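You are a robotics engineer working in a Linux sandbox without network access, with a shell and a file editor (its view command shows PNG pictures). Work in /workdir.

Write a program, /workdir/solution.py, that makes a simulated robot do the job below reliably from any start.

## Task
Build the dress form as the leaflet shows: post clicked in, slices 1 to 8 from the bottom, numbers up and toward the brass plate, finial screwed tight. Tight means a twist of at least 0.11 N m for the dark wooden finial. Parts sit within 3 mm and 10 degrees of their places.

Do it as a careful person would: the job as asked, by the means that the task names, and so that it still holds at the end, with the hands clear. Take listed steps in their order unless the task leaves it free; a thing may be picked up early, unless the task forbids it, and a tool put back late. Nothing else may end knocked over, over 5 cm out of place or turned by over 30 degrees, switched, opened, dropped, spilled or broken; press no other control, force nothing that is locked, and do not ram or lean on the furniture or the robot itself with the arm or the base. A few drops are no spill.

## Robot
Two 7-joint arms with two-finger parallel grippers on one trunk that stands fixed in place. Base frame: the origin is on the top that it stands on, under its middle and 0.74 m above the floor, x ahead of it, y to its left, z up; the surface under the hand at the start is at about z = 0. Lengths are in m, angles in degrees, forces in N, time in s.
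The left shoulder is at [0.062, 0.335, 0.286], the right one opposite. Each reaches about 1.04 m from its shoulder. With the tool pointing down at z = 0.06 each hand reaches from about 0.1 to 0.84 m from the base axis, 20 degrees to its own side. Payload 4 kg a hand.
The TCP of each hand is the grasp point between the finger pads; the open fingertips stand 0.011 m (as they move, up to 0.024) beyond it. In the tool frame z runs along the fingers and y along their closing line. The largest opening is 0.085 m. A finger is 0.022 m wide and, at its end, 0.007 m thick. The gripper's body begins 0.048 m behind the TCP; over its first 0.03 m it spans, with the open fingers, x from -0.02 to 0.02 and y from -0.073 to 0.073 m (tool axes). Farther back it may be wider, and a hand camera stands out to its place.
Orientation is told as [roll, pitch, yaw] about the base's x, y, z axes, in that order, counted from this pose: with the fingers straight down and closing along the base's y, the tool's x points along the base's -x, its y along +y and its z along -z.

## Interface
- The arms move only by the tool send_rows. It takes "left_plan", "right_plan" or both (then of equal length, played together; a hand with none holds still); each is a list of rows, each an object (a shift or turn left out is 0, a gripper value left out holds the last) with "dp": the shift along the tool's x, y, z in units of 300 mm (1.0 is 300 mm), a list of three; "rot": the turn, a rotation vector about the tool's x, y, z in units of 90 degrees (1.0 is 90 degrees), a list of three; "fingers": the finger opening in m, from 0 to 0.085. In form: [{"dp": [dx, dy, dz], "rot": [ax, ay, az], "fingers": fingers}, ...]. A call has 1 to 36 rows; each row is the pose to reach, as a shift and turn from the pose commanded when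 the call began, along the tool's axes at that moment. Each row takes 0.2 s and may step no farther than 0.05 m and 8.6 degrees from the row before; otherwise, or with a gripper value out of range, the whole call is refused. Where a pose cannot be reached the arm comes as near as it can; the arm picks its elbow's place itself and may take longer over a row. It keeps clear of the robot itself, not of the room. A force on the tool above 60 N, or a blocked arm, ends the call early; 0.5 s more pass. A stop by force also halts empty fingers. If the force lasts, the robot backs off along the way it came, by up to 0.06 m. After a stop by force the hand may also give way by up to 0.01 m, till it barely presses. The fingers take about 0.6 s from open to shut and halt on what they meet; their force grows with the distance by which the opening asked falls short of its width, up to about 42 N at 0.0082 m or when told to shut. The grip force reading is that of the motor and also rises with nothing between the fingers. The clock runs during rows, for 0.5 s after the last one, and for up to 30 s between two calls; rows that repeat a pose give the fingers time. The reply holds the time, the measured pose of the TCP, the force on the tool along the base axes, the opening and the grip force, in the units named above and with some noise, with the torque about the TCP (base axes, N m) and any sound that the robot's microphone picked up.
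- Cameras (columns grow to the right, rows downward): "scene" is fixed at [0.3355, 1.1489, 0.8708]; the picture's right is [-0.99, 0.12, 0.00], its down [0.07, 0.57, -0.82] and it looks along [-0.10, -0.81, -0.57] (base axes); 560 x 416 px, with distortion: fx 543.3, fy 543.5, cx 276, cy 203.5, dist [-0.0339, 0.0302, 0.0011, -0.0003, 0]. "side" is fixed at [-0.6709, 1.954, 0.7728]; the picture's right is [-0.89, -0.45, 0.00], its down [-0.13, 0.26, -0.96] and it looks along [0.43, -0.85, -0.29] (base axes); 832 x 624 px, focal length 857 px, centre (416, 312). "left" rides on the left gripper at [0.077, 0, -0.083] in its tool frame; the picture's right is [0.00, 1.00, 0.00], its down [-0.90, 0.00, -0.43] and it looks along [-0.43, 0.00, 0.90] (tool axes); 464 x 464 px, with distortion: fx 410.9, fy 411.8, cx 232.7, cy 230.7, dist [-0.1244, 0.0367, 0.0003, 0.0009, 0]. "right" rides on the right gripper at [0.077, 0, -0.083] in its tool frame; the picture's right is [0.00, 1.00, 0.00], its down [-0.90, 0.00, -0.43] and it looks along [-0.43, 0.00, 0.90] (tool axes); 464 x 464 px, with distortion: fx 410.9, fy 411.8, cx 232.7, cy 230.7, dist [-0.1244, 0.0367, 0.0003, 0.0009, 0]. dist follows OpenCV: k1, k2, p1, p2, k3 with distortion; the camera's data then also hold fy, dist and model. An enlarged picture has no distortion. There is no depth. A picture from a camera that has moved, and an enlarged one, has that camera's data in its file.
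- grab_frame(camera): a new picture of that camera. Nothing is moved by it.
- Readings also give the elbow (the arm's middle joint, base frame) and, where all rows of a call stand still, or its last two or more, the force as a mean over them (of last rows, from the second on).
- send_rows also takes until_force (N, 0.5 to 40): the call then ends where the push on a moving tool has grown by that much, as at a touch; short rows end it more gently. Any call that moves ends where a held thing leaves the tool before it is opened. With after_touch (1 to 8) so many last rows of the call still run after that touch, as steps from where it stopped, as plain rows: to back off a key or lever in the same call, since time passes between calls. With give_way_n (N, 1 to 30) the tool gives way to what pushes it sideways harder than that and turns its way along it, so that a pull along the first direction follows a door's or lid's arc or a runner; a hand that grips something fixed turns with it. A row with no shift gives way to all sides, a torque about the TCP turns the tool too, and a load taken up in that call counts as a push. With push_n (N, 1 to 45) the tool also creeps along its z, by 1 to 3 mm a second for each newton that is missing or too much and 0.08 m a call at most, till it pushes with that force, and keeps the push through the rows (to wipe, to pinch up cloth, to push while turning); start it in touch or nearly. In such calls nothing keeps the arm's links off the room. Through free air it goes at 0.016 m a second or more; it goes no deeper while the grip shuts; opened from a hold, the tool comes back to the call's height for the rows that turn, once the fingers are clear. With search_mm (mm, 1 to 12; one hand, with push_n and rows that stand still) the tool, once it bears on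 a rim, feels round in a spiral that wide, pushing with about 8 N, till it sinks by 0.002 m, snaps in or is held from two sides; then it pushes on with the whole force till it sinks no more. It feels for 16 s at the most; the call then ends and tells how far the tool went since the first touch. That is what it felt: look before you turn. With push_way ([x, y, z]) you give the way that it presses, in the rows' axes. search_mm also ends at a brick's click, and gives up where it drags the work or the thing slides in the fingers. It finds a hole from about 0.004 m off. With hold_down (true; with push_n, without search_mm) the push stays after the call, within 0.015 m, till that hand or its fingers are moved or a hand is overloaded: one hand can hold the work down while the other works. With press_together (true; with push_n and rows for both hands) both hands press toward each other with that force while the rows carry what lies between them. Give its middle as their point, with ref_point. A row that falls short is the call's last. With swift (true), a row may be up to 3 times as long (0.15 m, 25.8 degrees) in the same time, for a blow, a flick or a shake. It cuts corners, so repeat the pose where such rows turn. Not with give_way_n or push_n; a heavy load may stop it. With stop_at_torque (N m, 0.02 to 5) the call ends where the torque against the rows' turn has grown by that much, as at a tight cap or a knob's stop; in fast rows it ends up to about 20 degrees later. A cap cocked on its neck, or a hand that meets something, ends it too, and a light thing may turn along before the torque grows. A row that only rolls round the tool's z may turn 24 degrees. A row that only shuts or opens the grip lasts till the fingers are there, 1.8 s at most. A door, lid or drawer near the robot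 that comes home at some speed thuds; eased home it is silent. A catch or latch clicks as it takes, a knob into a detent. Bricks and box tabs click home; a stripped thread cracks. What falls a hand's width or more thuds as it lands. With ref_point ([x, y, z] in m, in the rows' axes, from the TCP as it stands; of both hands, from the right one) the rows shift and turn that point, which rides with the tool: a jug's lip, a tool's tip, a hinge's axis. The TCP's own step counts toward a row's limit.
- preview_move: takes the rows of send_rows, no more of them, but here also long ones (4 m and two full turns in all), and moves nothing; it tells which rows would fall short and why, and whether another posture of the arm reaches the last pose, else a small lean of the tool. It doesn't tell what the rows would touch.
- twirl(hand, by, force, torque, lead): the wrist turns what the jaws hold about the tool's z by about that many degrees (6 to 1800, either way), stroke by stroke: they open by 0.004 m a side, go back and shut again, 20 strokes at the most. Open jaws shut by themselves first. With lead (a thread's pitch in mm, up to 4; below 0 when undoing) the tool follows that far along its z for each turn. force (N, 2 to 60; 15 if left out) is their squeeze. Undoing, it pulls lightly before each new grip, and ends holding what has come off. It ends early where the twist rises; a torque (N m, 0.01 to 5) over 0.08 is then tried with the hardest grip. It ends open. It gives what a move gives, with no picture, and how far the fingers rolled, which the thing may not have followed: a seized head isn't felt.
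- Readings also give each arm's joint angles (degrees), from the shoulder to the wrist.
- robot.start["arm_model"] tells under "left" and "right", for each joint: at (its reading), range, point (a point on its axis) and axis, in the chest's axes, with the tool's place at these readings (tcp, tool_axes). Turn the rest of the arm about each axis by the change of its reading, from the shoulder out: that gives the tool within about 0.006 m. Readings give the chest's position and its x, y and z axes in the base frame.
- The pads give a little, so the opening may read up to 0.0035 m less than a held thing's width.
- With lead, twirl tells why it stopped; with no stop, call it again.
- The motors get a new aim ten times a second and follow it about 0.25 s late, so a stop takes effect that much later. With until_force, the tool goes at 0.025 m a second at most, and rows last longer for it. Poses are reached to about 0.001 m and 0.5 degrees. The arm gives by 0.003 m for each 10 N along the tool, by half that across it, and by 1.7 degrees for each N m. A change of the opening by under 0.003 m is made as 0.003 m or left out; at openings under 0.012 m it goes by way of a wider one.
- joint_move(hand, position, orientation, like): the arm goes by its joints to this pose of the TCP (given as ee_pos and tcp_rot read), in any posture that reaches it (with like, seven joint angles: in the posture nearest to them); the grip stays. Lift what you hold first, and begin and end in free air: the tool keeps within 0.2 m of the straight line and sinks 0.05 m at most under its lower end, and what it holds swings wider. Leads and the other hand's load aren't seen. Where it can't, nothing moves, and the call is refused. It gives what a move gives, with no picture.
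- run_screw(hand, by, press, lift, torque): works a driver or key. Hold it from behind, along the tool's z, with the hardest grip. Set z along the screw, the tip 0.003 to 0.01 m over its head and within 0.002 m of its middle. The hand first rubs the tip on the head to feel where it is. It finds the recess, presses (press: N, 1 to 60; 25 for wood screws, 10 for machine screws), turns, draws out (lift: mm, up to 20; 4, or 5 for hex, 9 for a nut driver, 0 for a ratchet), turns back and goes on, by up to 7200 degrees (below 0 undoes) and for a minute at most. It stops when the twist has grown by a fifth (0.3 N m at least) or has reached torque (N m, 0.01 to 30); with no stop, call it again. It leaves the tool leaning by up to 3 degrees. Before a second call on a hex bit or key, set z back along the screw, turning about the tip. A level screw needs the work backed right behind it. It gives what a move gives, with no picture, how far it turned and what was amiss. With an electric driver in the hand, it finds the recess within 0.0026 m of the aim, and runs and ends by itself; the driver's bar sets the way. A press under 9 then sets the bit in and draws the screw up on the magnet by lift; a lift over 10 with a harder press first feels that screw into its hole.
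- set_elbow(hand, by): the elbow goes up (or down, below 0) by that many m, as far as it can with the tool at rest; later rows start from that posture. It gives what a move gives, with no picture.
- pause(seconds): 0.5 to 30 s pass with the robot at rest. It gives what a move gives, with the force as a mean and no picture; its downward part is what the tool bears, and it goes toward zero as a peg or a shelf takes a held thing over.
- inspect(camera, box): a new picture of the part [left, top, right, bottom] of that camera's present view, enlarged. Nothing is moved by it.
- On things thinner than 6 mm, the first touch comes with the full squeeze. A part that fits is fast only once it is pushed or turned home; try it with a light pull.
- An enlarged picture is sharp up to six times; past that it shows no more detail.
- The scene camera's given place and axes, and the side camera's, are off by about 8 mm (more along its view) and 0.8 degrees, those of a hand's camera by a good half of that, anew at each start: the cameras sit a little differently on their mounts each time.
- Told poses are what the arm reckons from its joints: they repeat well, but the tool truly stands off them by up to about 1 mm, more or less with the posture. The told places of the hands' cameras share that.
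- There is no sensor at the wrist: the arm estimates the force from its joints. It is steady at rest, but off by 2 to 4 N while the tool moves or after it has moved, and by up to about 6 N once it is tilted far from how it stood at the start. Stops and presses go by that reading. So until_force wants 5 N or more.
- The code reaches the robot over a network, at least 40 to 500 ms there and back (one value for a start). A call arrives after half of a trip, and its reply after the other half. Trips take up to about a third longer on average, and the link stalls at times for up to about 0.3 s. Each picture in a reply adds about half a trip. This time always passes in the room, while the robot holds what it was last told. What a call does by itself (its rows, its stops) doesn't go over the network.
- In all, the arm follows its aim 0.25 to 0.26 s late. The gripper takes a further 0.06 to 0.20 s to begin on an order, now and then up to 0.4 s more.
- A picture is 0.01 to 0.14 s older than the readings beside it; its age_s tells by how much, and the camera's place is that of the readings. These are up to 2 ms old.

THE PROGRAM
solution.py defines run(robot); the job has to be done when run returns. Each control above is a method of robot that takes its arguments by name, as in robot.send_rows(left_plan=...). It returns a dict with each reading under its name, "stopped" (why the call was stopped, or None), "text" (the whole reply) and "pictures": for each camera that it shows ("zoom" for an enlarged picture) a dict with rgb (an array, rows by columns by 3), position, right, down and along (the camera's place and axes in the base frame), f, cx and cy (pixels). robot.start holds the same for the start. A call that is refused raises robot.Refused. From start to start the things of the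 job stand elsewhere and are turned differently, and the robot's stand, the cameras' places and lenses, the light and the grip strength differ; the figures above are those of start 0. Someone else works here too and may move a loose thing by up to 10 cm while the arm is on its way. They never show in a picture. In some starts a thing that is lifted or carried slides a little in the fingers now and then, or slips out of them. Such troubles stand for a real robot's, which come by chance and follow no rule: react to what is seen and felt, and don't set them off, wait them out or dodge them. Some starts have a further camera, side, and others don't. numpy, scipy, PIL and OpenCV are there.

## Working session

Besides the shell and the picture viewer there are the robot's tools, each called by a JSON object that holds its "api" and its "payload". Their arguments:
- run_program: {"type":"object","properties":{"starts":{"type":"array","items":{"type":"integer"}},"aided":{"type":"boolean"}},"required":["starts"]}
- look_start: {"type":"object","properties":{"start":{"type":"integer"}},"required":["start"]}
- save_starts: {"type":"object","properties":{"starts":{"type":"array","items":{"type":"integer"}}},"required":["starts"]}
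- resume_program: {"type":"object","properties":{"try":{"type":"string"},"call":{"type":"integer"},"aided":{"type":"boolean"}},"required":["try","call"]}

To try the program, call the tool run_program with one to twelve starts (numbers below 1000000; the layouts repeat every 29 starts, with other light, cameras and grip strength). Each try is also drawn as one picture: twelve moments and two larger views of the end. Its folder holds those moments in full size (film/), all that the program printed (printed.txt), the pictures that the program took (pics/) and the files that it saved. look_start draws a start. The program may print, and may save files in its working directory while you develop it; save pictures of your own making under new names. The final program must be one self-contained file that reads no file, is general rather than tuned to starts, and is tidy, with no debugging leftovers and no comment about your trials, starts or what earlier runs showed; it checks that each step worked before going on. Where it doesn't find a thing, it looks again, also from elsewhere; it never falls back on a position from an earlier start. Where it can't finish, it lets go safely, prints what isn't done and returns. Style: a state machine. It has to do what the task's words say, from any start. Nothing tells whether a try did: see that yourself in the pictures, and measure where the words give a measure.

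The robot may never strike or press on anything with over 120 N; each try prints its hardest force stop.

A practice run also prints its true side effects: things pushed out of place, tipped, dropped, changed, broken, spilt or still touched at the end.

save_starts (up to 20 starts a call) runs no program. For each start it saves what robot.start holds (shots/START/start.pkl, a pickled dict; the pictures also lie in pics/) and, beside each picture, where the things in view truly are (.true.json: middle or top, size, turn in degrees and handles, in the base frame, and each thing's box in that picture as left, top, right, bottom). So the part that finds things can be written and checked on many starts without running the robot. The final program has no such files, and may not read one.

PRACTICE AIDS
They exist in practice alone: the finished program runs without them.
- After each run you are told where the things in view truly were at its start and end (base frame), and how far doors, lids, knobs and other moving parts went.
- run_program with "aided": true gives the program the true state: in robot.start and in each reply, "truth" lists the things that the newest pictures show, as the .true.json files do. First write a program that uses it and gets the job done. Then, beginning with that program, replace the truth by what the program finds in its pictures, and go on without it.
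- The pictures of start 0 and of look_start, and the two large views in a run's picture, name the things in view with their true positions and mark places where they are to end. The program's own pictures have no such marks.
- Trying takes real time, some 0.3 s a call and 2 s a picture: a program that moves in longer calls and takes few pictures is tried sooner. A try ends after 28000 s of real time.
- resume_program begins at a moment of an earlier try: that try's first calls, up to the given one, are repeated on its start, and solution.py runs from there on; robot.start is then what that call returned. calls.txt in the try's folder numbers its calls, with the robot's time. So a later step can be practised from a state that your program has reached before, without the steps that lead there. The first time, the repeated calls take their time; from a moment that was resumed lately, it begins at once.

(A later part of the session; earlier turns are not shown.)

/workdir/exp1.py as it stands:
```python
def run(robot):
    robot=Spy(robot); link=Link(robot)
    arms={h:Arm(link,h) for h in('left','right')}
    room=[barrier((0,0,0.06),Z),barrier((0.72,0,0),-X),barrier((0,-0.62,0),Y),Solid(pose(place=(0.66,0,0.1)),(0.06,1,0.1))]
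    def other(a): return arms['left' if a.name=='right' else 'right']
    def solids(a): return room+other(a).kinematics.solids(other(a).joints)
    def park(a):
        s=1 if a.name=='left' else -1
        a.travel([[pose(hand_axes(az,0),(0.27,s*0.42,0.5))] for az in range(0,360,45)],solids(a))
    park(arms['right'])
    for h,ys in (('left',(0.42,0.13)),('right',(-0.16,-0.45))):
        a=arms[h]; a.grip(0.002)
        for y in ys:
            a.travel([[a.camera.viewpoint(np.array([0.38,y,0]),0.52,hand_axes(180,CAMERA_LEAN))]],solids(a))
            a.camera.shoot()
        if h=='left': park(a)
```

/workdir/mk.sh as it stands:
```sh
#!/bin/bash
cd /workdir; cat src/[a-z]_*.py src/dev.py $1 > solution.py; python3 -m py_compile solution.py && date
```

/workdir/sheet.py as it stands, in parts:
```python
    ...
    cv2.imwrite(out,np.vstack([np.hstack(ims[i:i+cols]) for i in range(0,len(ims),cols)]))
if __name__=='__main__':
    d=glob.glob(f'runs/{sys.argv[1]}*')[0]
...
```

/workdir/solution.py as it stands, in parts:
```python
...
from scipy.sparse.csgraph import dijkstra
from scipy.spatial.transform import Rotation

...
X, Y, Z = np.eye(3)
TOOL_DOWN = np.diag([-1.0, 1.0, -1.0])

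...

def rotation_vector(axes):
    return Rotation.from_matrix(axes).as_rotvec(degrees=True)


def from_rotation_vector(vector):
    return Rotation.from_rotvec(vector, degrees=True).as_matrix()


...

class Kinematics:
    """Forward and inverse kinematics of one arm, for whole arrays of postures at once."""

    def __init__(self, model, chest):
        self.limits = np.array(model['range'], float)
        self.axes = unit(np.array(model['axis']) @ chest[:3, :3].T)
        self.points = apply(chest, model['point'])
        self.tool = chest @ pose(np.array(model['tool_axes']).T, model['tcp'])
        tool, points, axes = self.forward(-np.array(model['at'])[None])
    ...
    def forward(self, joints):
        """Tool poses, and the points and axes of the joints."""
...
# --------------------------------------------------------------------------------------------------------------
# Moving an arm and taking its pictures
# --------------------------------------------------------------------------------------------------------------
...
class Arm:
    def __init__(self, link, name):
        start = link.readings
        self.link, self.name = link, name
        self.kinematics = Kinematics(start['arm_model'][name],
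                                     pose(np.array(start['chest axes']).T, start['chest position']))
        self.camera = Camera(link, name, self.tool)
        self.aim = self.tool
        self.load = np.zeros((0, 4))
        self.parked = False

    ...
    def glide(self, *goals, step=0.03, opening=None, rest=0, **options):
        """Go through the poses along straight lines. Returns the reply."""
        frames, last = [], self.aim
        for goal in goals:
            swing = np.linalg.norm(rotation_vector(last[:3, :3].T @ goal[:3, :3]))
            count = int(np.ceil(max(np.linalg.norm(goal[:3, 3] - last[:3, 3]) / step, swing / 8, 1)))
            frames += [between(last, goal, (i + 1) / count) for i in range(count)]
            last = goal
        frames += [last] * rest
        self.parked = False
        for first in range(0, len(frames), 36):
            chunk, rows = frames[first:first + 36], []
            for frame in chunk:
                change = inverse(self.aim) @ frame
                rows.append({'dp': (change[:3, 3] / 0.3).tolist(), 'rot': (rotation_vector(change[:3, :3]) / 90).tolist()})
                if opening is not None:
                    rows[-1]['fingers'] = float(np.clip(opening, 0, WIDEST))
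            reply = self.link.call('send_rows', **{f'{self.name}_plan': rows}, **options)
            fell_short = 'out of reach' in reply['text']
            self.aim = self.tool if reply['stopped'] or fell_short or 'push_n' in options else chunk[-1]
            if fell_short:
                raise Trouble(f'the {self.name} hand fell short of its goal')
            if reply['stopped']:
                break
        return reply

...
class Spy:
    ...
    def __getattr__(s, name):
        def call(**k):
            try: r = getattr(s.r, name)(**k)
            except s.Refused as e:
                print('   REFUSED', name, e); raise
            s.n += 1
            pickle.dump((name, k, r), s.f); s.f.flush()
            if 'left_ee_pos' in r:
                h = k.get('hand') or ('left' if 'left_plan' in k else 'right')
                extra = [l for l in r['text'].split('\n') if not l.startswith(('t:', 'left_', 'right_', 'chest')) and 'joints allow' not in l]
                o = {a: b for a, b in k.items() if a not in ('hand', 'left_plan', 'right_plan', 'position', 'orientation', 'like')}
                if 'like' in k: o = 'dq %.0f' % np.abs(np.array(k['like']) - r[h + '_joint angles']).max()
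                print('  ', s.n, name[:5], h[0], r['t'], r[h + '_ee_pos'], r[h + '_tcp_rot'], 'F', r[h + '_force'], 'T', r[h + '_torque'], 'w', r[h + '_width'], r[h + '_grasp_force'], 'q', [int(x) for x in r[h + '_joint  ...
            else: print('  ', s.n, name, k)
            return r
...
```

{"api": "run_program", "payload": {"starts": [1,2,3,4,5,6,7,8,9,10,11,12]}}

```text
start 1: the program crashed; ended at 0 s after 0 calls; force stops 0; side effects: none; picture: runs/007_start1/film.png
truly, at the start (base frame, m): dress form foot middle [0.329, -0.03, 0.014], turned -100.0 degrees; long dark sleeve middle [0.47, 0.041, 0.015], turned -175.0 degrees; dress form slice middle [0.274, -0.372, 0.017], turned -111.0 degrees; dress form slice middle [0.351, 0.296, 0.017], turned 95.0 degrees; dress form slice middle [0.26, 0.102, 0.017], turned -104.0 degrees; dress form slice middle [0.352, -0.215, 0.017], turned -34.0 degrees; dress form slice middle [0.214, 0.297, 0.014], turned -134.0 degrees; dress form slice middle [0.366, -0.318, 0.017], turned 82.0 degrees; dress form slice middle [0.359, 0.132, 0.017], turned -86.0 degrees; dress form slice middle [0.217, -0.214, 0.015], turned 118.0 degrees; short pale neck middle [0.433, -0.215, 0.017], turned -169.0 degrees; brass neck disc middle [0.487, -0.169, 0.012], turned -83.0 degrees; flat metal post middle [0.465, 0.176, 0.018], turned 0.0 degrees; dark wooden finial middle [0.534, -0.284, 0.013], turned 163.0 degrees; dress form leaflet middle [0.623, -0.03, 0.133], turned -90.0 degrees; finial board middle [0.358, -0.255, 0.009], turned -90.0 degrees
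truly, at the end (base frame, m): dress form foot middle [0.329, -0.03, 0.014], turned -100.0 degrees; long dark sleeve middle [0.47, 0.041, 0.015], turned -175.0 degrees; dress form slice middle [0.274, -0.372, 0.017], turned -111.0 degrees; dress form slice middle [0.351, 0.296, 0.017], turned 95.0 degrees; dress form slice middle [0.26, 0.102, 0.017], turned -104.0 degrees; dress form slice middle [0.352, -0.215, 0.017], turned -34.0 degrees; dress form slice middle [0.214, 0.297, 0.014], turned -134.0 degrees; dress form slice middle [0.366, -0.318, 0.017], turned 82.0 degrees; dress form slice middle [0.359, 0.132, 0.017], turned -86.0 degrees; dress form slice middle [0.217, -0.214, 0.015], turned 118.0 degrees; short pale neck middle [0.433, -0.215, 0.017], turned -169.0 degrees; brass neck disc middle [0.487, -0.169, 0.012], turned -83.0 degrees; flat metal post middle [0.465, 0.176, 0.018], turned 0.0 degrees; dark wooden finial middle [0.534, -0.284, 0.013], turned 163.0 degrees; dress form leaflet middle [0.623, -0.03, 0.133], turned -90.0 degrees; finial board middle [0.358, -0.255, 0.009], turned -90.0 degrees
Traceback (most recent call last):
  File "solution.py", line 511, in run
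    park(arms['right'])
    ~~~~^^^^^^^^^^^^^^^
  File "solution.py", line 510, in park
    a.travel([[pose(hand_axes(az,0),(0.27,s*0.42,0.5))] for az in range(0,360,45)],solids(a))
    ~~~~~~~~^^^^^^^^^^^^^^^^^^^^^^^^^^^^^^^^^^^^^^^^^^^^^^^^^^^^^^^^^^^^^^^^^^^^^^^^^^^^^^^^^
  File "solution.py", line 377, in travel
    raise Trouble(f'no clear way for the {self.name} arm')
<run_path>.Trouble: no clear way for the right arm

start 2: the program crashed; ended at 0 s after 0 calls; force stops 0; side effects: none; picture: runs/007_start2/film.png
truly, at the start (base frame, m): dress form foot middle [0.299, -0.129, 0.014], turned -88.0 degrees; long dark sleeve middle [0.476, 0.02, 0.026], turned 111.0 degrees; dress form slice middle [0.246, -0.465, 0.017], turned 85.0 degrees; dress form slice middle [0.323, 0.203, 0.017], turned -57.0 degrees; dress form slice middle [0.234, 0.034, 0.017], turned -134.0 degrees; dress form slice middle [0.364, -0.299, 0.017], turned -107.0 degrees; dress form slice middle [0.216, 0.167, 0.014], turned -83.0 degrees; dress form slice middle [0.377, -0.418, 0.017], turned 87.0 degrees; dress form slice middle [0.35, -0.004, 0.017], turned 36.0 degrees; dress form slice middle [0.266, -0.257, 0.017], turned -127.0 degrees; short pale neck middle [0.443, -0.431, 0.017], turned 56.0 degrees; brass neck disc middle [0.471, -0.348, 0.012], turned -47.0 degrees; flat metal post middle [0.509, 0.235, 0.011], turned 87.0 degrees; dark wooden finial middle [0.453, -0.293, 0.025], turned 83.0 degrees; dress form leaflet middle [0.613, -0.126, 0.133], turned -90.0 degrees; post board middle [0.358, 0.095, 0.016], turned -90.0 degrees
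truly, at the end (base frame, m): dress form foot middle [0.299, -0.129, 0.014], turned -88.0 degrees; long dark sleeve middle [0.476, 0.02, 0.026], turned 111.0 degrees; dress form slice middle [0.246, -0.465, 0.017], turned 85.0 degrees; dress form slice middle [0.323, 0.203, 0.017], turned -57.0 degrees; dress form slice middle [0.234, 0.034, 0.017], turned -134.0 degrees; dress form slice middle [0.364, -0.299, 0.017], turned -107.0 degrees; dress form slice middle [0.216, 0.167, 0.014], turned -83.0 degrees; dress form slice middle [0.377, -0.418, 0.017], turned 87.0 degrees; dress form slice middle [0.35, -0.004, 0.017], turned 36.0 degrees; dress form slice middle [0.266, -0.257, 0.017], turned -127.0 degrees; short pale neck middle [0.443, -0.431, 0.017], turned 56.0 degrees; brass neck disc middle [0.471, -0.348, 0.012], turned -47.0 degrees; flat metal post middle [0.509, 0.235, 0.011], turned 87.0 degrees; dark wooden finial middle [0.453, -0.293, 0.025], turned 83.0 degrees; dress form leaflet middle [0.613, -0.126, 0.133], turned -90.0 degrees; post board middle [0.358, 0.095, 0.016], turned -90.0 degrees
Traceback (most recent call last):
  File "solution.py", line 511, in run
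    park(arms['right'])
    ~~~~^^^^^^^^^^^^^^^
  File "solution.py", line 510, in park
    a.travel([[pose(hand_axes(az,0),(0.27,s*0.42,0.5))] for az in range(0,360,45)],solids(a))
    ~~~~~~~~^^^^^^^^^^^^^^^^^^^^^^^^^^^^^^^^^^^^^^^^^^^^^^^^^^^^^^^^^^^^^^^^^^^^^^^^^^^^^^^^^
  File "solution.py", line 377, in travel
    raise Trouble(f'no clear way for the {self.name} arm')
<run_path>.Trouble: no clear way for the right arm

start 3: the program crashed; ended at 0 s after 0 calls; force stops 0; side effects: none; picture: runs/007_start3/film.png
truly, at the start (base frame, m): dress form foot middle [0.315, -0.22, 0.014], turned -90.0 degrees; long dark sleeve middle [0.503, 0.106, 0.022], turned -36.0 degrees; dress form slice middle [0.225, -0.505, 0.017], turned -34.0 degrees; dress form slice middle [0.361, 0.058, 0.017], turned 90.0 degrees; dress form slice middle [0.245, -0.096, 0.017], turned -36.0 degrees; dress form slice middle [0.332, -0.395, 0.017], turned 13.0 degrees; dress form slice middle [0.268, 0.101, 0.017], turned -92.0 degrees; dress form slice middle [0.366, -0.518, 0.017], turned 82.0 degrees; dress form slice middle [0.359, -0.068, 0.017], turned -86.0 degrees; dress form slice middle [0.218, -0.39, 0.016], turned 30.0 degrees; short pale neck middle [0.47, -0.597, 0.013], turned -64.0 degrees; brass neck disc middle [0.494, -0.441, 0.01], turned -170.0 degrees; flat metal post middle [0.473, 0.006, 0.017], turned 0.0 degrees; dark wooden finial middle [0.515, -0.54, 0.014], turned -52.0 degrees; dress form leaflet middle [0.626, -0.263, 0.133], turned -91.0 degrees; finial board middle [0.358, -0.455, 0.009], turned -90.0 degrees
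truly, at the end (base frame, m): dress form foot middle [0.315, -0.22, 0.014], turned -90.0 degrees; long dark sleeve middle [0.503, 0.106, 0.022], turned -36.0 degrees; dress form slice middle [0.225, -0.505, 0.017], turned -34.0 degrees; dress form slice middle [0.361, 0.058, 0.017], turned 90.0 degrees; dress form slice middle [0.245, -0.096, 0.017], turned -36.0 degrees; dress form slice middle [0.332, -0.395, 0.017], turned 13.0 degrees; dress form slice middle [0.268, 0.101, 0.017], turned -92.0 degrees; dress form slice middle [0.366, -0.518, 0.017], turned 82.0 degrees; dress form slice middle [0.359, -0.068, 0.017], turned -86.0 degrees; dress form slice middle [0.218, -0.39, 0.016], turned 30.0 degrees; short pale neck middle [0.47, -0.597, 0.013], turned -64.0 degrees; brass neck disc middle [0.494, -0.441, 0.01], turned -170.0 degrees; flat metal post middle [0.473, 0.006, 0.017], turned 0.0 degrees; dark wooden finial middle [0.515, -0.54, 0.014], turned -52.0 degrees; dress form leaflet middle [0.626, -0.263, 0.133], turned -91.0 degrees; finial board middle [0.358, -0.455, 0.009], turned -90.0 degrees
Traceback (most recent call last):
  File "solution.py", line 511, in run
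    park(arms['right'])
    ~~~~^^^^^^^^^^^^^^^
  File "solution.py", line 510, in park
    a.travel([[pose(hand_axes(az,0),(0.27,s*0.42,0.5))] for az in range(0,360,45)],solids(a))
    ~~~~~~~~^^^^^^^^^^^^^^^^^^^^^^^^^^^^^^^^^^^^^^^^^^^^^^^^^^^^^^^^^^^^^^^^^^^^^^^^^^^^^^^^^
  File "solution.py", line 377, in travel
    raise Trouble(f'no clear way for the {self.name} arm')
<run_path>.Trouble: no clear way for the right arm

start 4: the program crashed; ended at 0 s after 0 calls; force stops 0; side effects: none; picture: runs/007_start4/film.png
truly, at the start (base frame, m): dress form foot middle [0.322, -0.234, 0.014], turned -66.0 degrees; long dark sleeve middle [0.51, 0.083, 0.015], turned 79.0 degrees; dress form slice middle [0.214, -0.517, 0.015], turned -167.0 degrees; dress form slice middle [0.384, 0.016, 0.017], turned 11.0 degrees; dress form slice middle [0.232, -0.063, 0.017], turned 34.0 degrees; dress form slice middle [0.412, -0.411, 0.017], turned 172.0 degrees; dress form slice middle [0.262, 0.1, 0.017], turned 43.0 degrees; dress form slice middle [0.366, -0.518, 0.017], turned 82.0 degrees; dress form slice middle [0.332, -0.096, 0.017], turned 88.0 degrees; dress form slice middle [0.235, -0.408, 0.017], turned -33.0 degrees; short pale neck middle [0.475, -0.357, 0.017], turned -90.0 degrees; brass neck disc middle [0.427, -0.598, 0.008], turned -121.0 degrees; flat metal post middle [0.458, 0.133, 0.015], turned -59.0 degrees; dark wooden finial middle [0.479, -0.4, 0.022], turned 65.0 degrees; dress form leaflet middle [0.618, -0.251, 0.133], turned -90.0 degrees; finial board middle [0.358, -0.455, 0.009], turned -90.0 degrees
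truly, at the end (base frame, m): dress form foot middle [0.322, -0.234, 0.014], turned -66.0 degrees; long dark sleeve middle [0.51, 0.083, 0.015], turned 79.0 degrees; dress form slice middle [0.214, -0.517, 0.015], turned -167.0 degrees; dress form slice middle [0.384, 0.016, 0.017], turned 11.0 degrees; dress form slice middle [0.232, -0.063, 0.017], turned 34.0 degrees; dress form slice middle [0.412, -0.411, 0.017], turned 172.0 degrees; dress form slice middle [0.262, 0.1, 0.017], turned 43.0 degrees; dress form slice middle [0.366, -0.518, 0.017], turned 82.0 degrees; dress form slice middle [0.332, -0.096, 0.017], turned 88.0 degrees; dress form slice middle [0.235, -0.408, 0.017], turned -33.0 degrees; short pale neck middle [0.475, -0.357, 0.017], turned -90.0 degrees; brass neck disc middle [0.427, -0.598, 0.008], turned -121.0 degrees; flat metal post middle [0.458, 0.133, 0.015], turned -59.0 degrees; dark wooden finial middle [0.479, -0.4, 0.022], turned 65.0 degrees; dress form leaflet middle [0.618, -0.251, 0.133], turned -90.0 degrees; finial board middle [0.358, -0.455, 0.009], turned -90.0 degrees
Traceback (most recent call last):
  File "solution.py", line 511, in run
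    park(arms['right'])
    ~~~~^^^^^^^^^^^^^^^
  File "solution.py", line 510, in park
    a.travel([[pose(hand_axes(az,0),(0.27,s*0.42,0.5))] for az in range(0,360,45)],solids(a))
    ~~~~~~~~^^^^^^^^^^^^^^^^^^^^^^^^^^^^^^^^^^^^^^^^^^^^^^^^^^^^^^^^^^^^^^^^^^^^^^^^^^^^^^^^^
  File "solution.py", line 377, in travel
    raise Trouble(f'no clear way for the {self.name} arm')
<run_path>.Trouble: no clear way for the right arm

start 5: the program crashed; ended at 0 s after 0 calls; force stops 0; side effects: none; picture: runs/007_start5/film.png
truly, at the start (base frame, m): dress form foot middle [0.235, 0.016, 0.014], turned 15.0 degrees; long dark sleeve middle [0.491, 0.154, 0.026], turned -90.0 degrees; dress form slice middle [0.271, -0.268, 0.017], turned -90.0 degrees; dress form slice middle [0.368, 0.307, 0.017], turned 92.0 degrees; dress form slice middle [0.249, 0.186, 0.017], turned -163.0 degrees; dress form slice middle [0.412, -0.124, 0.017], turned -87.0 degrees; dress form slice middle [0.27, 0.346, 0.017], turned 110.0 degrees; dress form slice middle [0.377, -0.284, 0.017], turned 38.0 degrees; dress form slice middle [0.384, 0.197, 0.017], turned -112.0 degrees; dress form slice middle [0.248, -0.128, 0.017], turned 41.0 degrees; short pale neck middle [0.499, -0.277, 0.013], turned 162.0 degrees; brass neck disc middle [0.448, -0.205, 0.012], turned 90.0 degrees; flat metal post middle [0.447, 0.361, 0.015], turned 162.0 degrees; dark wooden finial middle [0.497, -0.168, 0.015], turned 1.0 degrees; dress form leaflet middle [0.628, 0.009, 0.133], turned -90.0 degrees; finial board middle [0.358, -0.205, 0.009], turned -90.0 degrees
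truly, at the end (base frame, m): dress form foot middle [0.235, 0.016, 0.014], turned 15.0 degrees; long dark sleeve middle [0.491, 0.154, 0.026], turned -90.0 degrees; dress form slice middle [0.271, -0.268, 0.017], turned -90.0 degrees; dress form slice middle [0.368, 0.307, 0.017], turned 92.0 degrees; dress form slice middle [0.249, 0.186, 0.017], turned -163.0 degrees; dress form slice middle [0.412, -0.124, 0.017], turned -87.0 degrees; dress form slice middle [0.27, 0.346, 0.017], turned 110.0 degrees; dress form slice middle [0.377, -0.284, 0.017], turned 38.0 degrees; dress form slice middle [0.384, 0.197, 0.017], turned -112.0 degrees; dress form slice middle [0.248, -0.128, 0.017], turned 41.0 degrees; short pale neck middle [0.499, -0.277, 0.013], turned 162.0 degrees; brass neck disc middle [0.448, -0.205, 0.012], turned 90.0 degrees; flat metal post middle [0.447, 0.361, 0.015], turned 162.0 degrees; dark wooden finial middle [0.497, -0.168, 0.015], turned 1.0 degrees; dress form leaflet middle [0.628, 0.009, 0.133], turned -90.0 degrees; finial board middle [0.358, -0.205, 0.009], turned -90.0 degrees
Traceback (most recent call last):
  File "solution.py", line 511, in run
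    park(arms['right'])
    ~~~~^^^^^^^^^^^^^^^
  File "solution.py", line 510, in park
    a.travel([[pose(hand_axes(az,0),(0.27,s*0.42,0.5))] for az in range(0,360,45)],solids(a))
    ~~~~~~~~^^^^^^^^^^^^^^^^^^^^^^^^^^^^^^^^^^^^^^^^^^^^^^^^^^^^^^^^^^^^^^^^^^^^^^^^^^^^^^^^^
  File "solution.py", line 377, in travel
    raise Trouble(f'no clear way for the {self.name} arm')
<run_path>.Trouble: no clear way for the right arm

start 6: the program crashed; ended at 0 s after 0 calls; force stops 0; side effects: none; picture: runs/007_start6/film.png
truly, at the start (base frame, m): dress form foot middle [0.291, -0.233, 0.014], turned -77.0 degrees; long dark sleeve middle [0.476, -0.081, 0.026], turned -151.0 degrees; dress form slice middle [0.231, -0.533, 0.017], turned 17.0 degrees; dress form slice middle [0.331, 0.089, 0.017], turned -86.0 degrees; dress form slice middle [0.271, -0.067, 0.017], turned -82.0 degrees; dress form slice middle [0.335, -0.387, 0.017], turned 100.0 degrees; dress form slice middle [0.214, 0.044, 0.014], turned 105.0 degrees; dress form slice middle [0.352, -0.484, 0.017], turned -107.0 degrees; dress form slice middle [0.361, -0.076, 0.017], turned -98.0 degrees; dress form slice middle [0.242, -0.403, 0.017], turned 160.0 degrees; short pale neck middle [0.492, -0.59, 0.014], turned 48.0 degrees; brass neck disc middle [0.485, -0.427, 0.012], turned 152.0 degrees; flat metal post middle [0.469, 0.09, 0.015], turned 69.0 degrees; dark wooden finial middle [0.474, -0.339, 0.022], turned -139.0 degrees; post board middle [0.358, -0.005, 0.016], turned -90.0 degrees; dress form leaflet middle [0.623, -0.23, 0.133], turned -90.0 degrees
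truly, at the end (base frame, m): dress form foot middle [0.291, -0.233, 0.014], turned -77.0 degrees; long dark sleeve middle [0.476, -0.081, 0.026], turned -151.0 degrees; dress form slice middle [0.231, -0.533, 0.017], turned 17.0 degrees; dress form slice middle [0.331, 0.089, 0.017], turned -86.0 degrees; dress form slice middle [0.271, -0.067, 0.017], turned -82.0 degrees; dress form slice middle [0.335, -0.387, 0.017], turned 100.0 degrees; dress form slice middle [0.214, 0.044, 0.014], turned 105.0 degrees; dress form slice middle [0.352, -0.484, 0.017], turned -107.0 degrees; dress form slice middle [0.361, -0.076, 0.017], turned -98.0 degrees; dress form slice middle [0.242, -0.403, 0.017], turned 160.0 degrees; short pale neck middle [0.492, -0.59, 0.014], turned 48.0 degrees; brass neck disc middle [0.485, -0.427, 0.012], turned 152.0 degrees; flat metal post middle [0.469, 0.09, 0.015], turned 69.0 degrees; dark wooden finial middle [0.474, -0.339, 0.022], turned -139.0 degrees; post board middle [0.358, -0.005, 0.016], turned -90.0 degrees; dress form leaflet middle [0.623, -0.23, 0.133], turned -90.0 degrees
Traceback (most recent call last):
  File "solution.py", line 511, in run
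    park(arms['right'])
    ~~~~^^^^^^^^^^^^^^^
  File "solution.py", line 510, in park
    a.travel([[pose(hand_axes(az,0),(0.27,s*0.42,0.5))] for az in range(0,360,45)],solids(a))
    ~~~~~~~~^^^^^^^^^^^^^^^^^^^^^^^^^^^^^^^^^^^^^^^^^^^^^^^^^^^^^^^^^^^^^^^^^^^^^^^^^^^^^^^^^
  File "solution.py", line 377, in travel
    raise Trouble(f'no clear way for the {self.name} arm')
<run_path>.Trouble: no clear way for the right arm

start 7: the program crashed; ended at 0 s after 0 calls; force stops 0; side effects: none; picture: runs/007_start7/film.png
truly, at the start (base frame, m): dress form foot middle [0.307, -0.132, 0.014], turned -97.0 degrees; long dark sleeve middle [0.476, -0.018, 0.026], turned 19.0 degrees; dress form slice middle [0.261, -0.455, 0.017], turned 85.0 degrees; dress form slice middle [0.361, 0.158, 0.017], turned 90.0 degrees; dress form slice middle [0.282, 0.044, 0.017], turned -32.0 degrees; dress form slice middle [0.385, -0.281, 0.017], turned 65.0 degrees; dress form slice middle [0.262, 0.175, 0.017], turned -122.0 degrees; dress form slice middle [0.359, -0.396, 0.017], turned -157.0 degrees; dress form slice middle [0.396, 0.035, 0.017], turned -58.0 degrees; dress form slice middle [0.27, -0.292, 0.017], turned -84.0 degrees; short pale neck middle [0.452, -0.373, 0.017], turned -31.0 degrees; brass neck disc middle [0.501, -0.49, 0.008], turned -92.0 degrees; flat metal post middle [0.448, 0.214, 0.015], turned 98.0 degrees; dark wooden finial middle [0.485, -0.287, 0.022], turned 147.0 degrees; post board middle [0.358, 0.095, 0.016], turned -90.0 degrees; dress form leaflet middle [0.623, -0.13, 0.133], turned -90.0 degrees
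truly, at the end (base frame, m): dress form foot middle [0.307, -0.132, 0.014], turned -97.0 degrees; long dark sleeve middle [0.476, -0.018, 0.026], turned 19.0 degrees; dress form slice middle [0.261, -0.455, 0.017], turned 85.0 degrees; dress form slice middle [0.361, 0.158, 0.017], turned 90.0 degrees; dress form slice middle [0.282, 0.044, 0.017], turned -32.0 degrees; dress form slice middle [0.385, -0.281, 0.017], turned 65.0 degrees; dress form slice middle [0.262, 0.175, 0.017], turned -122.0 degrees; dress form slice middle [0.359, -0.396, 0.017], turned -157.0 degrees; dress form slice middle [0.396, 0.035, 0.017], turned -58.0 degrees; dress form slice middle [0.27, -0.292, 0.017], turned -84.0 degrees; short pale neck middle [0.452, -0.373, 0.017], turned -31.0 degrees; brass neck disc middle [0.501, -0.49, 0.008], turned -92.0 degrees; flat metal post middle [0.448, 0.214, 0.015], turned 98.0 degrees; dark wooden finial middle [0.485, -0.287, 0.022], turned 147.0 degrees; post board middle [0.358, 0.095, 0.016], turned -90.0 degrees; dress form leaflet middle [0.623, -0.13, 0.133], turned -90.0 degrees
Traceback (most recent call last):
  File "solution.py", line 511, in run
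    park(arms['right'])
    ~~~~^^^^^^^^^^^^^^^
  File "solution.py", line 510, in park
    a.travel([[pose(hand_axes(az,0),(0.27,s*0.42,0.5))] for az in range(0,360,45)],solids(a))
    ~~~~~~~~^^^^^^^^^^^^^^^^^^^^^^^^^^^^^^^^^^^^^^^^^^^^^^^^^^^^^^^^^^^^^^^^^^^^^^^^^^^^^^^^^
  File "solution.py", line 377, in travel
    raise Trouble(f'no clear way for the {self.name} arm')
<run_path>.Trouble: no clear way for the right arm

start 8: the program crashed; ended at 0 s after 0 calls; force stops 0; side effects: none; picture: runs/007_start8/film.png
truly, at the start (base frame, m): dress form foot middle [0.278, 0.067, 0.014], turned 178.0 degrees; long dark sleeve middle [0.451, 0.191, 0.026], turned -51.0 degrees; dress form slice middle [0.273, -0.262, 0.017], turned 155.0 degrees; dress form slice middle [0.387, 0.397, 0.017], turned -86.0 degrees; dress form slice middle [0.243, 0.267, 0.017], turned -127.0 degrees; dress form slice middle [0.336, -0.059, 0.017], turned -137.0 degrees; dress form slice middle [0.217, 0.399, 0.015], turned 6.0 degrees; dress form slice middle [0.362, -0.176, 0.017], turned 180.0 degrees; dress form slice middle [0.37, 0.265, 0.017], turned -178.0 degrees; dress form slice middle [0.22, -0.139, 0.015], turned 78.0 degrees; short pale neck middle [0.446, -0.179, 0.017], turned -162.0 degrees; brass neck disc middle [0.417, -0.291, 0.01], turned -4.0 degrees; flat metal post middle [0.509, 0.451, 0.01], turned 10.0 degrees; dark wooden finial middle [0.46, -0.089, 0.022], turned 43.0 degrees; dress form leaflet middle [0.629, 0.09, 0.133], turned -90.0 degrees; finial board middle [0.358, -0.155, 0.009], turned -90.0 degrees
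truly, at the end (base frame, m): dress form foot middle [0.278, 0.067, 0.014], turned 178.0 degrees; long dark sleeve middle [0.451, 0.191, 0.026], turned -51.0 degrees; dress form slice middle [0.273, -0.262, 0.017], turned 155.0 degrees; dress form slice middle [0.387, 0.397, 0.017], turned -86.0 degrees; dress form slice middle [0.243, 0.267, 0.017], turned -127.0 degrees; dress form slice middle [0.336, -0.059, 0.017], turned -137.0 degrees; dress form slice middle [0.217, 0.399, 0.015], turned 6.0 degrees; dress form slice middle [0.362, -0.176, 0.017], turned 180.0 degrees; dress form slice middle [0.37, 0.265, 0.017], turned -178.0 degrees; dress form slice middle [0.22, -0.139, 0.015], turned 78.0 degrees; short pale neck middle [0.446, -0.179, 0.017], turned -162.0 degrees; brass neck disc middle [0.417, -0.291, 0.01], turned -4.0 degrees; flat metal post middle [0.509, 0.451, 0.01], turned 10.0 degrees; dark wooden finial middle [0.46, -0.089, 0.022], turned 43.0 degrees; dress form leaflet middle [0.629, 0.09, 0.133], turned -90.0 degrees; finial board middle [0.358, -0.155, 0.009], turned -90.0 degrees
Traceback (most recent call last):
  File "solution.py", line 511, in run
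    park(arms['right'])
    ~~~~^^^^^^^^^^^^^^^
  File "solution.py", line 510, in park
    a.travel([[pose(hand_axes(az,0),(0.27,s*0.42,0.5))] for az in range(0,360,45)],solids(a))
    ~~~~~~~~^^^^^^^^^^^^^^^^^^^^^^^^^^^^^^^^^^^^^^^^^^^^^^^^^^^^^^^^^^^^^^^^^^^^^^^^^^^^^^^^^
  File "solution.py", line 377, in travel
    raise Trouble(f'no clear way for the {self.name} arm')
<run_path>.Trouble: no clear way for the right arm

start 9: the program crashed; ended at 0 s after 0 calls; force stops 0; side effects: none; picture: runs/007_start9/film.png
truly, at the start (base frame, m): dress form foot middle [0.29, -0.213, 0.014], turned -88.0 degrees; long dark sleeve middle [0.45, -0.008, 0.026], turned -54.0 degrees; dress form slice middle [0.25, -0.545, 0.017], turned -43.0 degrees; dress form slice middle [0.362, 0.112, 0.017], turned -11.0 degrees; dress form slice middle [0.229, -0.045, 0.017], turned 143.0 degrees; dress form slice middle [0.38, -0.37, 0.017], turned 67.0 degrees; dress form slice middle [0.239, 0.106, 0.017], turned -157.0 degrees; dress form slice middle [0.381, -0.505, 0.017], turned 29.0 degrees; dress form slice middle [0.36, -0.08, 0.017], turned -107.0 degrees; dress form slice middle [0.226, -0.408, 0.015], turned -63.0 degrees; short pale neck middle [0.463, -0.579, 0.017], turned -124.0 degrees; brass neck disc middle [0.493, -0.487, 0.012], turned 34.0 degrees; flat metal post middle [0.467, 0.131, 0.015], turned 92.0 degrees; dark wooden finial middle [0.462, -0.349, 0.022], turned 160.0 degrees; dress form leaflet middle [0.62, -0.225, 0.133], turned -87.0 degrees; finial board middle [0.369, -0.465, 0.009], turned -90.0 degrees
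truly, at the end (base frame, m): dress form foot middle [0.29, -0.213, 0.014], turned -88.0 degrees; long dark sleeve middle [0.45, -0.008, 0.026], turned -54.0 degrees; dress form slice middle [0.25, -0.545, 0.017], turned -43.0 degrees; dress form slice middle [0.362, 0.112, 0.017], turned -11.0 degrees; dress form slice middle [0.229, -0.045, 0.017], turned 143.0 degrees; dress form slice middle [0.38, -0.37, 0.017], turned 67.0 degrees; dress form slice middle [0.239, 0.106, 0.017], turned -157.0 degrees; dress form slice middle [0.381, -0.505, 0.017], turned 29.0 degrees; dress form slice middle [0.36, -0.08, 0.017], turned -107.0 degrees; dress form slice middle [0.226, -0.408, 0.015], turned -63.0 degrees; short pale neck middle [0.463, -0.579, 0.017], turned -124.0 degrees; brass neck disc middle [0.493, -0.487, 0.012], turned 34.0 degrees; flat metal post middle [0.467, 0.131, 0.015], turned 92.0 degrees; dark wooden finial middle [0.462, -0.349, 0.022], turned 160.0 degrees; dress form leaflet middle [0.62, -0.225, 0.133], turned -87.0 degrees; finial board middle [0.369, -0.465, 0.009], turned -90.0 degrees
Traceback (most recent call last):
  File "solution.py", line 511, in run
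    park(arms['right'])
    ~~~~^^^^^^^^^^^^^^^
  File "solution.py", line 510, in park
    a.travel([[pose(hand_axes(az,0),(0.27,s*0.42,0.5))] for az in range(0,360,45)],solids(a))
    ~~~~~~~~^^^^^^^^^^^^^^^^^^^^^^^^^^^^^^^^^^^^^^^^^^^^^^^^^^^^^^^^^^^^^^^^^^^^^^^^^^^^^^^^^
  File "solution.py", line 377, in travel
    raise Trouble(f'no clear way for the {self.name} arm')
<run_path>.Trouble: no clear way for the right arm

start 10: the program crashed; ended at 0 s after 0 calls; force stops 0; side effects: none; picture: runs/007_start10/film.png
truly, at the start (base frame, m): dress form foot middle [0.25, -0.008, 0.014], turned -1.0 degrees; long dark sleeve middle [0.461, 0.08, 0.026], turned 62.0 degrees; dress form slice middle [0.265, -0.38, 0.017], turned -112.0 degrees; dress form slice middle [0.36, 0.26, 0.017], turned 91.0 degrees; dress form slice middle [0.272, 0.134, 0.017], turned -81.0 degrees; dress form slice middle [0.359, -0.211, 0.017], turned -62.0 degrees; dress form slice middle [0.236, 0.251, 0.017], turned 171.0 degrees; dress form slice middle [0.367, -0.31, 0.017], turned -178.0 degrees; dress form slice middle [0.369, 0.106, 0.017], turned 87.0 degrees; dress form slice middle [0.218, -0.229, 0.016], turned -5.0 degrees; short pale neck middle [0.471, -0.337, 0.017], turned 146.0 degrees; brass neck disc middle [0.456, -0.224, 0.012], turned -7.0 degrees; flat metal post middle [0.439, 0.189, 0.019], turned 117.0 degrees; dark wooden finial middle [0.539, -0.496, 0.014], turned -51.0 degrees; dress form leaflet middle [0.627, -0.086, 0.133], turned -91.0 degrees; finial board middle [0.354, -0.257, 0.009], turned -88.0 degrees
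truly, at the end (base frame, m): dress form foot middle [0.25, -0.008, 0.014], turned -1.0 degrees; long dark sleeve middle [0.461, 0.08, 0.026], turned 62.0 degrees; dress form slice middle [0.265, -0.38, 0.017], turned -112.0 degrees; dress form slice middle [0.36, 0.26, 0.017], turned 91.0 degrees; dress form slice middle [0.272, 0.134, 0.017], turned -81.0 degrees; dress form slice middle [0.359, -0.211, 0.017], turned -62.0 degrees; dress form slice middle [0.236, 0.251, 0.017], turned 171.0 degrees; dress form slice middle [0.367, -0.31, 0.017], turned -178.0 degrees; dress form slice middle [0.369, 0.106, 0.017], turned 87.0 degrees; dress form slice middle [0.218, -0.229, 0.016], turned -5.0 degrees; short pale neck middle [0.471, -0.337, 0.017], turned 146.0 degrees; brass neck disc middle [0.456, -0.224, 0.012], turned -7.0 degrees; flat metal post middle [0.439, 0.189, 0.019], turned 117.0 degrees; dark wooden finial middle [0.539, -0.496, 0.014], turned -51.0 degrees; dress form leaflet middle [0.627, -0.086, 0.133], turned -91.0 degrees; finial board middle [0.354, -0.257, 0.009], turned -88.0 degrees
Traceback (most recent call last):
  File "solution.py", line 511, in run
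    park(arms['right'])
    ~~~~^^^^^^^^^^^^^^^
  File "solution.py", line 510, in park
    a.travel([[pose(hand_axes(az,0),(0.27,s*0.42,0.5))] for az in range(0,360,45)],solids(a))
    ~~~~~~~~^^^^^^^^^^^^^^^^^^^^^^^^^^^^^^^^^^^^^^^^^^^^^^^^^^^^^^^^^^^^^^^^^^^^^^^^^^^^^^^^^
  File "solution.py", line 377, in travel
    raise Trouble(f'no clear way for the {self.name} arm')
<run_path>.Trouble: no clear way for the right arm

start 11: the program crashed; ended at 0 s after 0 calls; force stops 0; side effects: none; picture: runs/007_start11/film.png
truly, at the start (base frame, m): dress form foot middle [0.308, -0.034, 0.014], turned -180.0 degrees; long dark sleeve middle [0.435, 0.048, 0.022], turned -95.0 degrees; dress form slice middle [0.256, -0.37, 0.017], turned -1.0 degrees; dress form slice middle [0.357, 0.246, 0.017], turned 20.0 degrees; dress form slice middle [0.242, 0.126, 0.017], turned 180.0 degrees; dress form slice middle [0.362, -0.217, 0.017], turned -98.0 degrees; dress form slice middle [0.238, 0.248, 0.017], turned -151.0 degrees; dress form slice middle [0.372, -0.342, 0.017], turned 84.0 degrees; dress form slice middle [0.359, 0.132, 0.017], turned -86.0 degrees; dress form slice middle [0.275, -0.194, 0.017], turned 79.0 degrees; short pale neck middle [0.482, -0.254, 0.017], turned 91.0 degrees; brass neck disc middle [0.5, -0.387, 0.01], turned -120.0 degrees; flat metal post middle [0.466, 0.18, 0.015], turned -144.0 degrees; dark wooden finial middle [0.503, -0.212, 0.014], turned -5.0 degrees; dress form leaflet middle [0.623, -0.03, 0.133], turned -90.0 degrees; finial board middle [0.362, -0.279, 0.009], turned -88.0 degrees
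truly, at the end (base frame, m): dress form foot middle [0.308, -0.034, 0.014], turned -180.0 degrees; long dark sleeve middle [0.435, 0.048, 0.022], turned -95.0 degrees; dress form slice middle [0.256, -0.37, 0.017], turned -1.0 degrees; dress form slice middle [0.357, 0.246, 0.017], turned 20.0 degrees; dress form slice middle [0.242, 0.126, 0.017], turned 180.0 degrees; dress form slice middle [0.362, -0.217, 0.017], turned -98.0 degrees; dress form slice middle [0.238, 0.248, 0.017], turned -151.0 degrees; dress form slice middle [0.372, -0.342, 0.017], turned 84.0 degrees; dress form slice middle [0.359, 0.132, 0.017], turned -86.0 degrees; dress form slice middle [0.275, -0.194, 0.017], turned 79.0 degrees; short pale neck middle [0.482, -0.254, 0.017], turned 91.0 degrees; brass neck disc middle [0.5, -0.387, 0.01], turned -120.0 degrees; flat metal post middle [0.466, 0.18, 0.015], turned -144.0 degrees; dark wooden finial middle [0.503, -0.212, 0.014], turned -5.0 degrees; dress form leaflet middle [0.623, -0.03, 0.133], turned -90.0 degrees; finial board middle [0.362, -0.279, 0.009], turned -88.0 degrees
Traceback (most recent call last):
  File "solution.py", line 511, in run
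    park(arms['right'])
    ~~~~^^^^^^^^^^^^^^^
  File "solution.py", line 510, in park
    a.travel([[pose(hand_axes(az,0),(0.27,s*0.42,0.5))] for az in range(0,360,45)],solids(a))
    ~~~~~~~~^^^^^^^^^^^^^^^^^^^^^^^^^^^^^^^^^^^^^^^^^^^^^^^^^^^^^^^^^^^^^^^^^^^^^^^^^^^^^^^^^
  File "solution.py", line 377, in travel
    raise Trouble(f'no clear way for the {self.name} arm')
<run_path>.Trouble: no clear way for the right arm

start 12: the program crashed; ended at 0 s after 0 calls; force stops 0; side effects: none; picture: runs/007_start12/film.png
truly, at the start (base frame, m): dress form foot middle [0.23, -0.23, 0.014], turned 11.0 degrees; long dark sleeve middle [0.47, 0.151, 0.015], turned -5.0 degrees; dress form slice middle [0.235, -0.525, 0.017], turned -68.0 degrees; dress form slice middle [0.361, 0.058, 0.017], turned 90.0 degrees; dress form slice middle [0.254, -0.089, 0.017], turned 147.0 degrees; dress form slice middle [0.374, -0.424, 0.017], turned -7.0 degrees; dress form slice middle [0.214, 0.099, 0.014], turned -58.0 degrees; dress form slice middle [0.428, -0.539, 0.017], turned -88.0 degrees; dress form slice middle [0.359, -0.068, 0.017], turned -86.0 degrees; dress form slice middle [0.24, -0.37, 0.017], turned 161.0 degrees; short pale neck middle [0.49, -0.58, 0.017], turned 109.0 degrees; brass neck disc middle [0.401, -0.337, 0.012], turned -27.0 degrees; flat metal post middle [0.492, -0.008, 0.015], turned -180.0 degrees; dark wooden finial middle [0.47, -0.425, 0.022], turned -104.0 degrees; finial board middle [0.368, -0.46, 0.009], turned -90.0 degrees; post board middle [0.358, -0.005, 0.016], turned -90.0 degrees
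truly, at the end (base frame, m): dress form foot middle [0.23, -0.23, 0.014], turned 11.0 degrees; long dark sleeve middle [0.47, 0.151, 0.015], turned -5.0 degrees; dress form slice middle [0.235, -0.525, 0.017], turned -68.0 degrees; dress form slice middle [0.361, 0.058, 0.017], turned 90.0 degrees; dress form slice middle [0.254, -0.089, 0.017], turned 147.0 degrees; dress form slice middle [0.374, -0.424, 0.017], turned -7.0 degrees; dress form slice middle [0.214, 0.099, 0.014], turned -58.0 degrees; dress form slice middle [0.428, -0.539, 0.017], turned -88.0 degrees; dress form slice middle [0.359, -0.068, 0.017], turned -86.0 degrees; dress form slice middle [0.24, -0.37, 0.017], turned 161.0 degrees; short pale neck middle [0.49, -0.58, 0.017], turned 109.0 degrees; brass neck disc middle [0.401, -0.337, 0.012], turned -27.0 degrees; flat metal post middle [0.492, -0.008, 0.015], turned -180.0 degrees; dark wooden finial middle [0.47, -0.425, 0.022], turned -104.0 degrees; finial board middle [0.368, -0.46, 0.009], turned -90.0 degrees; post board middle [0.358, -0.005, 0.016], turned -90.0 degrees
Traceback (most recent call last):
  File "solution.py", line 511, in run
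    park(arms['right'])
    ~~~~^^^^^^^^^^^^^^^
  File "solution.py", line 510, in park
    a.travel([[pose(hand_axes(az,0),(0.27,s*0.42,0.5))] for az in range(0,360,45)],solids(a))
    ~~~~~~~~^^^^^^^^^^^^^^^^^^^^^^^^^^^^^^^^^^^^^^^^^^^^^^^^^^^^^^^^^^^^^^^^^^^^^^^^^^^^^^^^^
  File "solution.py", line 377, in travel
    raise Trouble(f'no clear way for the {self.name} arm')
<run_path>.Trouble: no clear way for the right arm
```

```bash
cd /workdir; ls runs; d=$(ls -d runs/*/ | tail -1); cut -c1-250 $d/printed.txt
```

```text
002_start1
004_start0
005_start0
006_start0
007_start1
007_start10
007_start11
007_start12
007_start2
007_start3
007_start4
007_start5
007_start6
007_start7
007_start8
007_start9
Traceback (most recent call last):
  File "solution.py", line 511, in run
    park(arms['right'])
    ~~~~^^^^^^^^^^^^^^^
  File "solution.py", line 510, in park
    a.travel([[pose(hand_axes(az,0),(0.27,s*0.42,0.5))] for az in range(0,360,45)],solids(a))
    ~~~~~~~~^^^^^^^^^^^^^^^^^^^^^^^^^^^^^^^^^^^^^^^^^^^^^^^^^^^^^^^^^^^^^^^^^^^^^^^^^^^^^^^^^
  File "solution.py", line 377, in travel
    raise Trouble(f'no clear way for the {self.name} arm')
<run_path>.Trouble: no clear way for the right arm
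```

```bash
cd /workdir && cat > mock.py <<'E'
"""Kinematic stand-in for the robot, for checking plans offline."""
import pickle, numpy as np, copy
def load(f):
    out=[]
    with open(f,'rb') as h:
        while True:
            try: out.append(pickle.load(h))
            except EOFError: return out
class Mock:
    class Refused(Exception): pass
    def __init__(s,G,start):
        s.G=G; s.start=pickle.load(open(f'/workdir/shots/{start}/start.pkl','rb'))
        st=s.start; chest=G['pose'](np.array(st['chest axes']).T,st['chest position'])
        s.K={h:G['Kinematics'](st['arm_model'][h],chest) for h in('left','right')}
        s.q={h:np.array(st[h+'_joint angles']) for h in s.K}; s.w={h:0.085 for h in s.K}; s.t=0
        s.T={h:s.K[h].forward(s.q[h][None])[0][0] for h in s.K}
    def ik(s,h,T,q):
        G=s.G
        for _ in range(12):
            F,P,A=(v[0] for v in s.K[h].forward(q[None]))
            e=np.r_[T[:3,3]-F[:3,3],np.radians(G['rotation_vector'](T[:3,:3]@F[:3,:3].T))]
            J=np.vstack([np.cross(A,F[:3,3]-P).T,A.T])
            q=q+np.degrees(J.T@np.linalg.solve(J@J.T+1e-5*np.eye(6),e))
            q=np.clip(q,*s.K[h].limits.T)
            if np.abs(e).max()<1e-5: break
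        return q,np.abs(e).max()<2e-3
    def reply(s,text=''):
        G=s.G; r={'t':round(s.t,1),'stopped':None,'text':text,'pictures':{}}
        for h in s.K:
            T=s.T[h]
            r.update({h+'_ee_pos':T[:3,3].round(4).tolist(),h+'_tcp_rot':G['Rotation'].from_matrix(T[:3,:3]@G['TOOL_DOWN']).as_euler('xyz',degrees=True).round(1).tolist(),
              h+'_joint angles':s.q[h].round(1).tolist(),h+'_width':s.w[h],h+'_grasp_force':0,h+'_force':[0,0,0],h+'_torque':[0,0,0]})
        return r
    def joint_move(s,hand,position,orientation,like):
        G=s.G; T=G['pose'](G['Rotation'].from_euler('xyz',orientation,degrees=True).as_matrix()@G['TOOL_DOWN'],position)
        q,ok=s.ik(hand,T,np.array(like))
        if not ok: raise s.Refused('no ik')
        s.t+=0.85+np.abs(q-s.q[hand]).max()/19.6; s.q[hand]=q; s.T[hand]=T
        return s.reply()
    def send_rows(s,left_plan=None,right_plan=None,**k):
        G=s.G; h='left' if left_plan else 'right'; T0=s.T[h]
        for row in left_plan or right_plan:
            T=T0@G['pose'](G['from_rotation_vector'](np.array(row.get('rot',[0,0,0]))*90),np.array(row.get('dp',[0,0,0]))*0.3)
            q,ok=s.ik(h,T,s.q[h]); s.t+=0.2
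            if not ok: return s.reply('out of reach')
            s.q[h]=q; s.T[h]=T; s.w[h]=row.get('fingers',s.w[h])
        s.t+=0.5
        return s.reply()
    def inspect(s,camera,box): return {'pictures':{'zoom':s.start['pictures'][camera]},'text':''}
if __name__=='__main__':
    import sys,runpy,os,io,contextlib
    G=runpy.run_path('/workdir/solution.py'); os.chdir('/tmp')
    for st in sys.argv[1:]:
        m=Mock(G,int(st))
        if len(sys.argv)>2:
            with contextlib.redirect_stdout(io.StringIO()): G['run'](m)
        else: G['run'](m)
        print(st,'t',m.t)
E
sed -i 's/a.travel(\[\[pose(hand_axes(az,0),(0.27,s\*0.42,0.5))\] for az in range(0,360,45)\],solids(a))/a.travel([[pose(hand_axes(180,45)@turn(Z,r),(0.36,s*0.42,0.54))] for r in range(0,360,30)],solids(a))/' exp1.py; ./mk.sh exp1.py; python3 mock.py 1 | cut -c1-200; python3 mock.py $(seq 0 28) | tr '\n' ' '
```

```text
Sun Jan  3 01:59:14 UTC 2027
   1 joint r 4.3 [0.36, -0.42, 0.54] [45.0, -0.0, -90.0] F [0, 0, 0] T [0, 0, 0] w 0.085 0 q [-48, -25, 0, 98, -33, 76, 137] dq 0 ['']
   2 send_ l 5.0 [0.4772, 0.4256, 0.288] [-0.0, -0.0, -0.0] F [0, 0, 0] T [0, 0, 0] w 0.002 0 q [32, 29, 72, 90, -28, 80, -138]  ['']
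   3 joint l 14.6 [0.3447, 0.4206, 0.4129] [0.0, 25.6, 180.0] F [0, 0, 0] T [0, 0, 0] w 0.002 0 q [-31, -19, 0, 107, -13, 69, 33] dq 0 ['']
   4 inspect {'camera': 'left', 'box': [0, 0, 464, 464]}
   5 joint l 20.0 [0.3447, 0.1306, 0.4129] [0.0, 25.6, 180.0] F [0, 0, 0] T [0, 0, 0] w 0.002 0 q [52, -8, 0, 100, 21, 73, -56] dq 0 ['']
   6 inspect {'camera': 'left', 'box': [0, 0, 464, 464]}
   7 joint l 22.8 [0.36, 0.42, 0.54] [40.9, 20.7, -112.2] F [0, 0, 0] T [0, 0, 0] w 0.002 0 q [15, -31, 20, 98, 6, 66, -53] dq 0 ['']
   8 send_ r 23.5 [0.36, -0.42, 0.54] [45.0, -0.0, -90.0] F [0, 0, 0] T [0, 0, 0] w 0.002 0 q [-48, -25, 0, 98, -33, 76, 137]  ['']
   9 joint r 34.0 [0.3456, -0.1591, 0.4132] [0.0, 25.6, 180.0] F [0, 0, 0] T [0, 0, 0] w 0.002 0 q [48, -11, 0, 102, 19, 72, -51] dq 0 ['']
   10 inspect {'camera': 'right', 'box': [0, 0, 464, 464]}
   11 joint r 39.5 [0.3456, -0.4491, 0.4132] [0.0, 25.6, 180.0] F [0, 0, 0] T [0, 0, 0] w 0.002 0 q [-38, -16, 0, 106, -16, 70, 41] dq 0 ['']
   12 inspect {'camera': 'right', 'box': [0, 0, 464, 464]}
1 t 39.52852102149809
0 t 39.847503419892035 1 t 39.52852102149809 2 t 46.692954657334866 3 t 30.940048785645995 4 t 32.41174713196623 5 t 42.13288424520435 6 t 29.953879113349043 7 t 35.77795022331478 8 t 42.45702213453565 9 t 44.2790966927996 10 t 40.4194721139539 11 t 38.98321100819346 12 t 30.434195637745244 13 t 42.18803131097711 14 t 36.29047152525719 15 t 46.12904416977961 16 t 45.96652217545101 17 t 35.958474096169745 18 t 32.00125365814514 19 t 45.350821392001095 20 t 38.624098819827054 21 t 45.666558699048984 22 t 45.30563996219164 23 t 46.829248783912796 24 t 30.41706554587845 25 t 35.88961190955918 26 t 34.07395994174611 27 t 38.87355006754436 28 t 35.79669430537632 
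```

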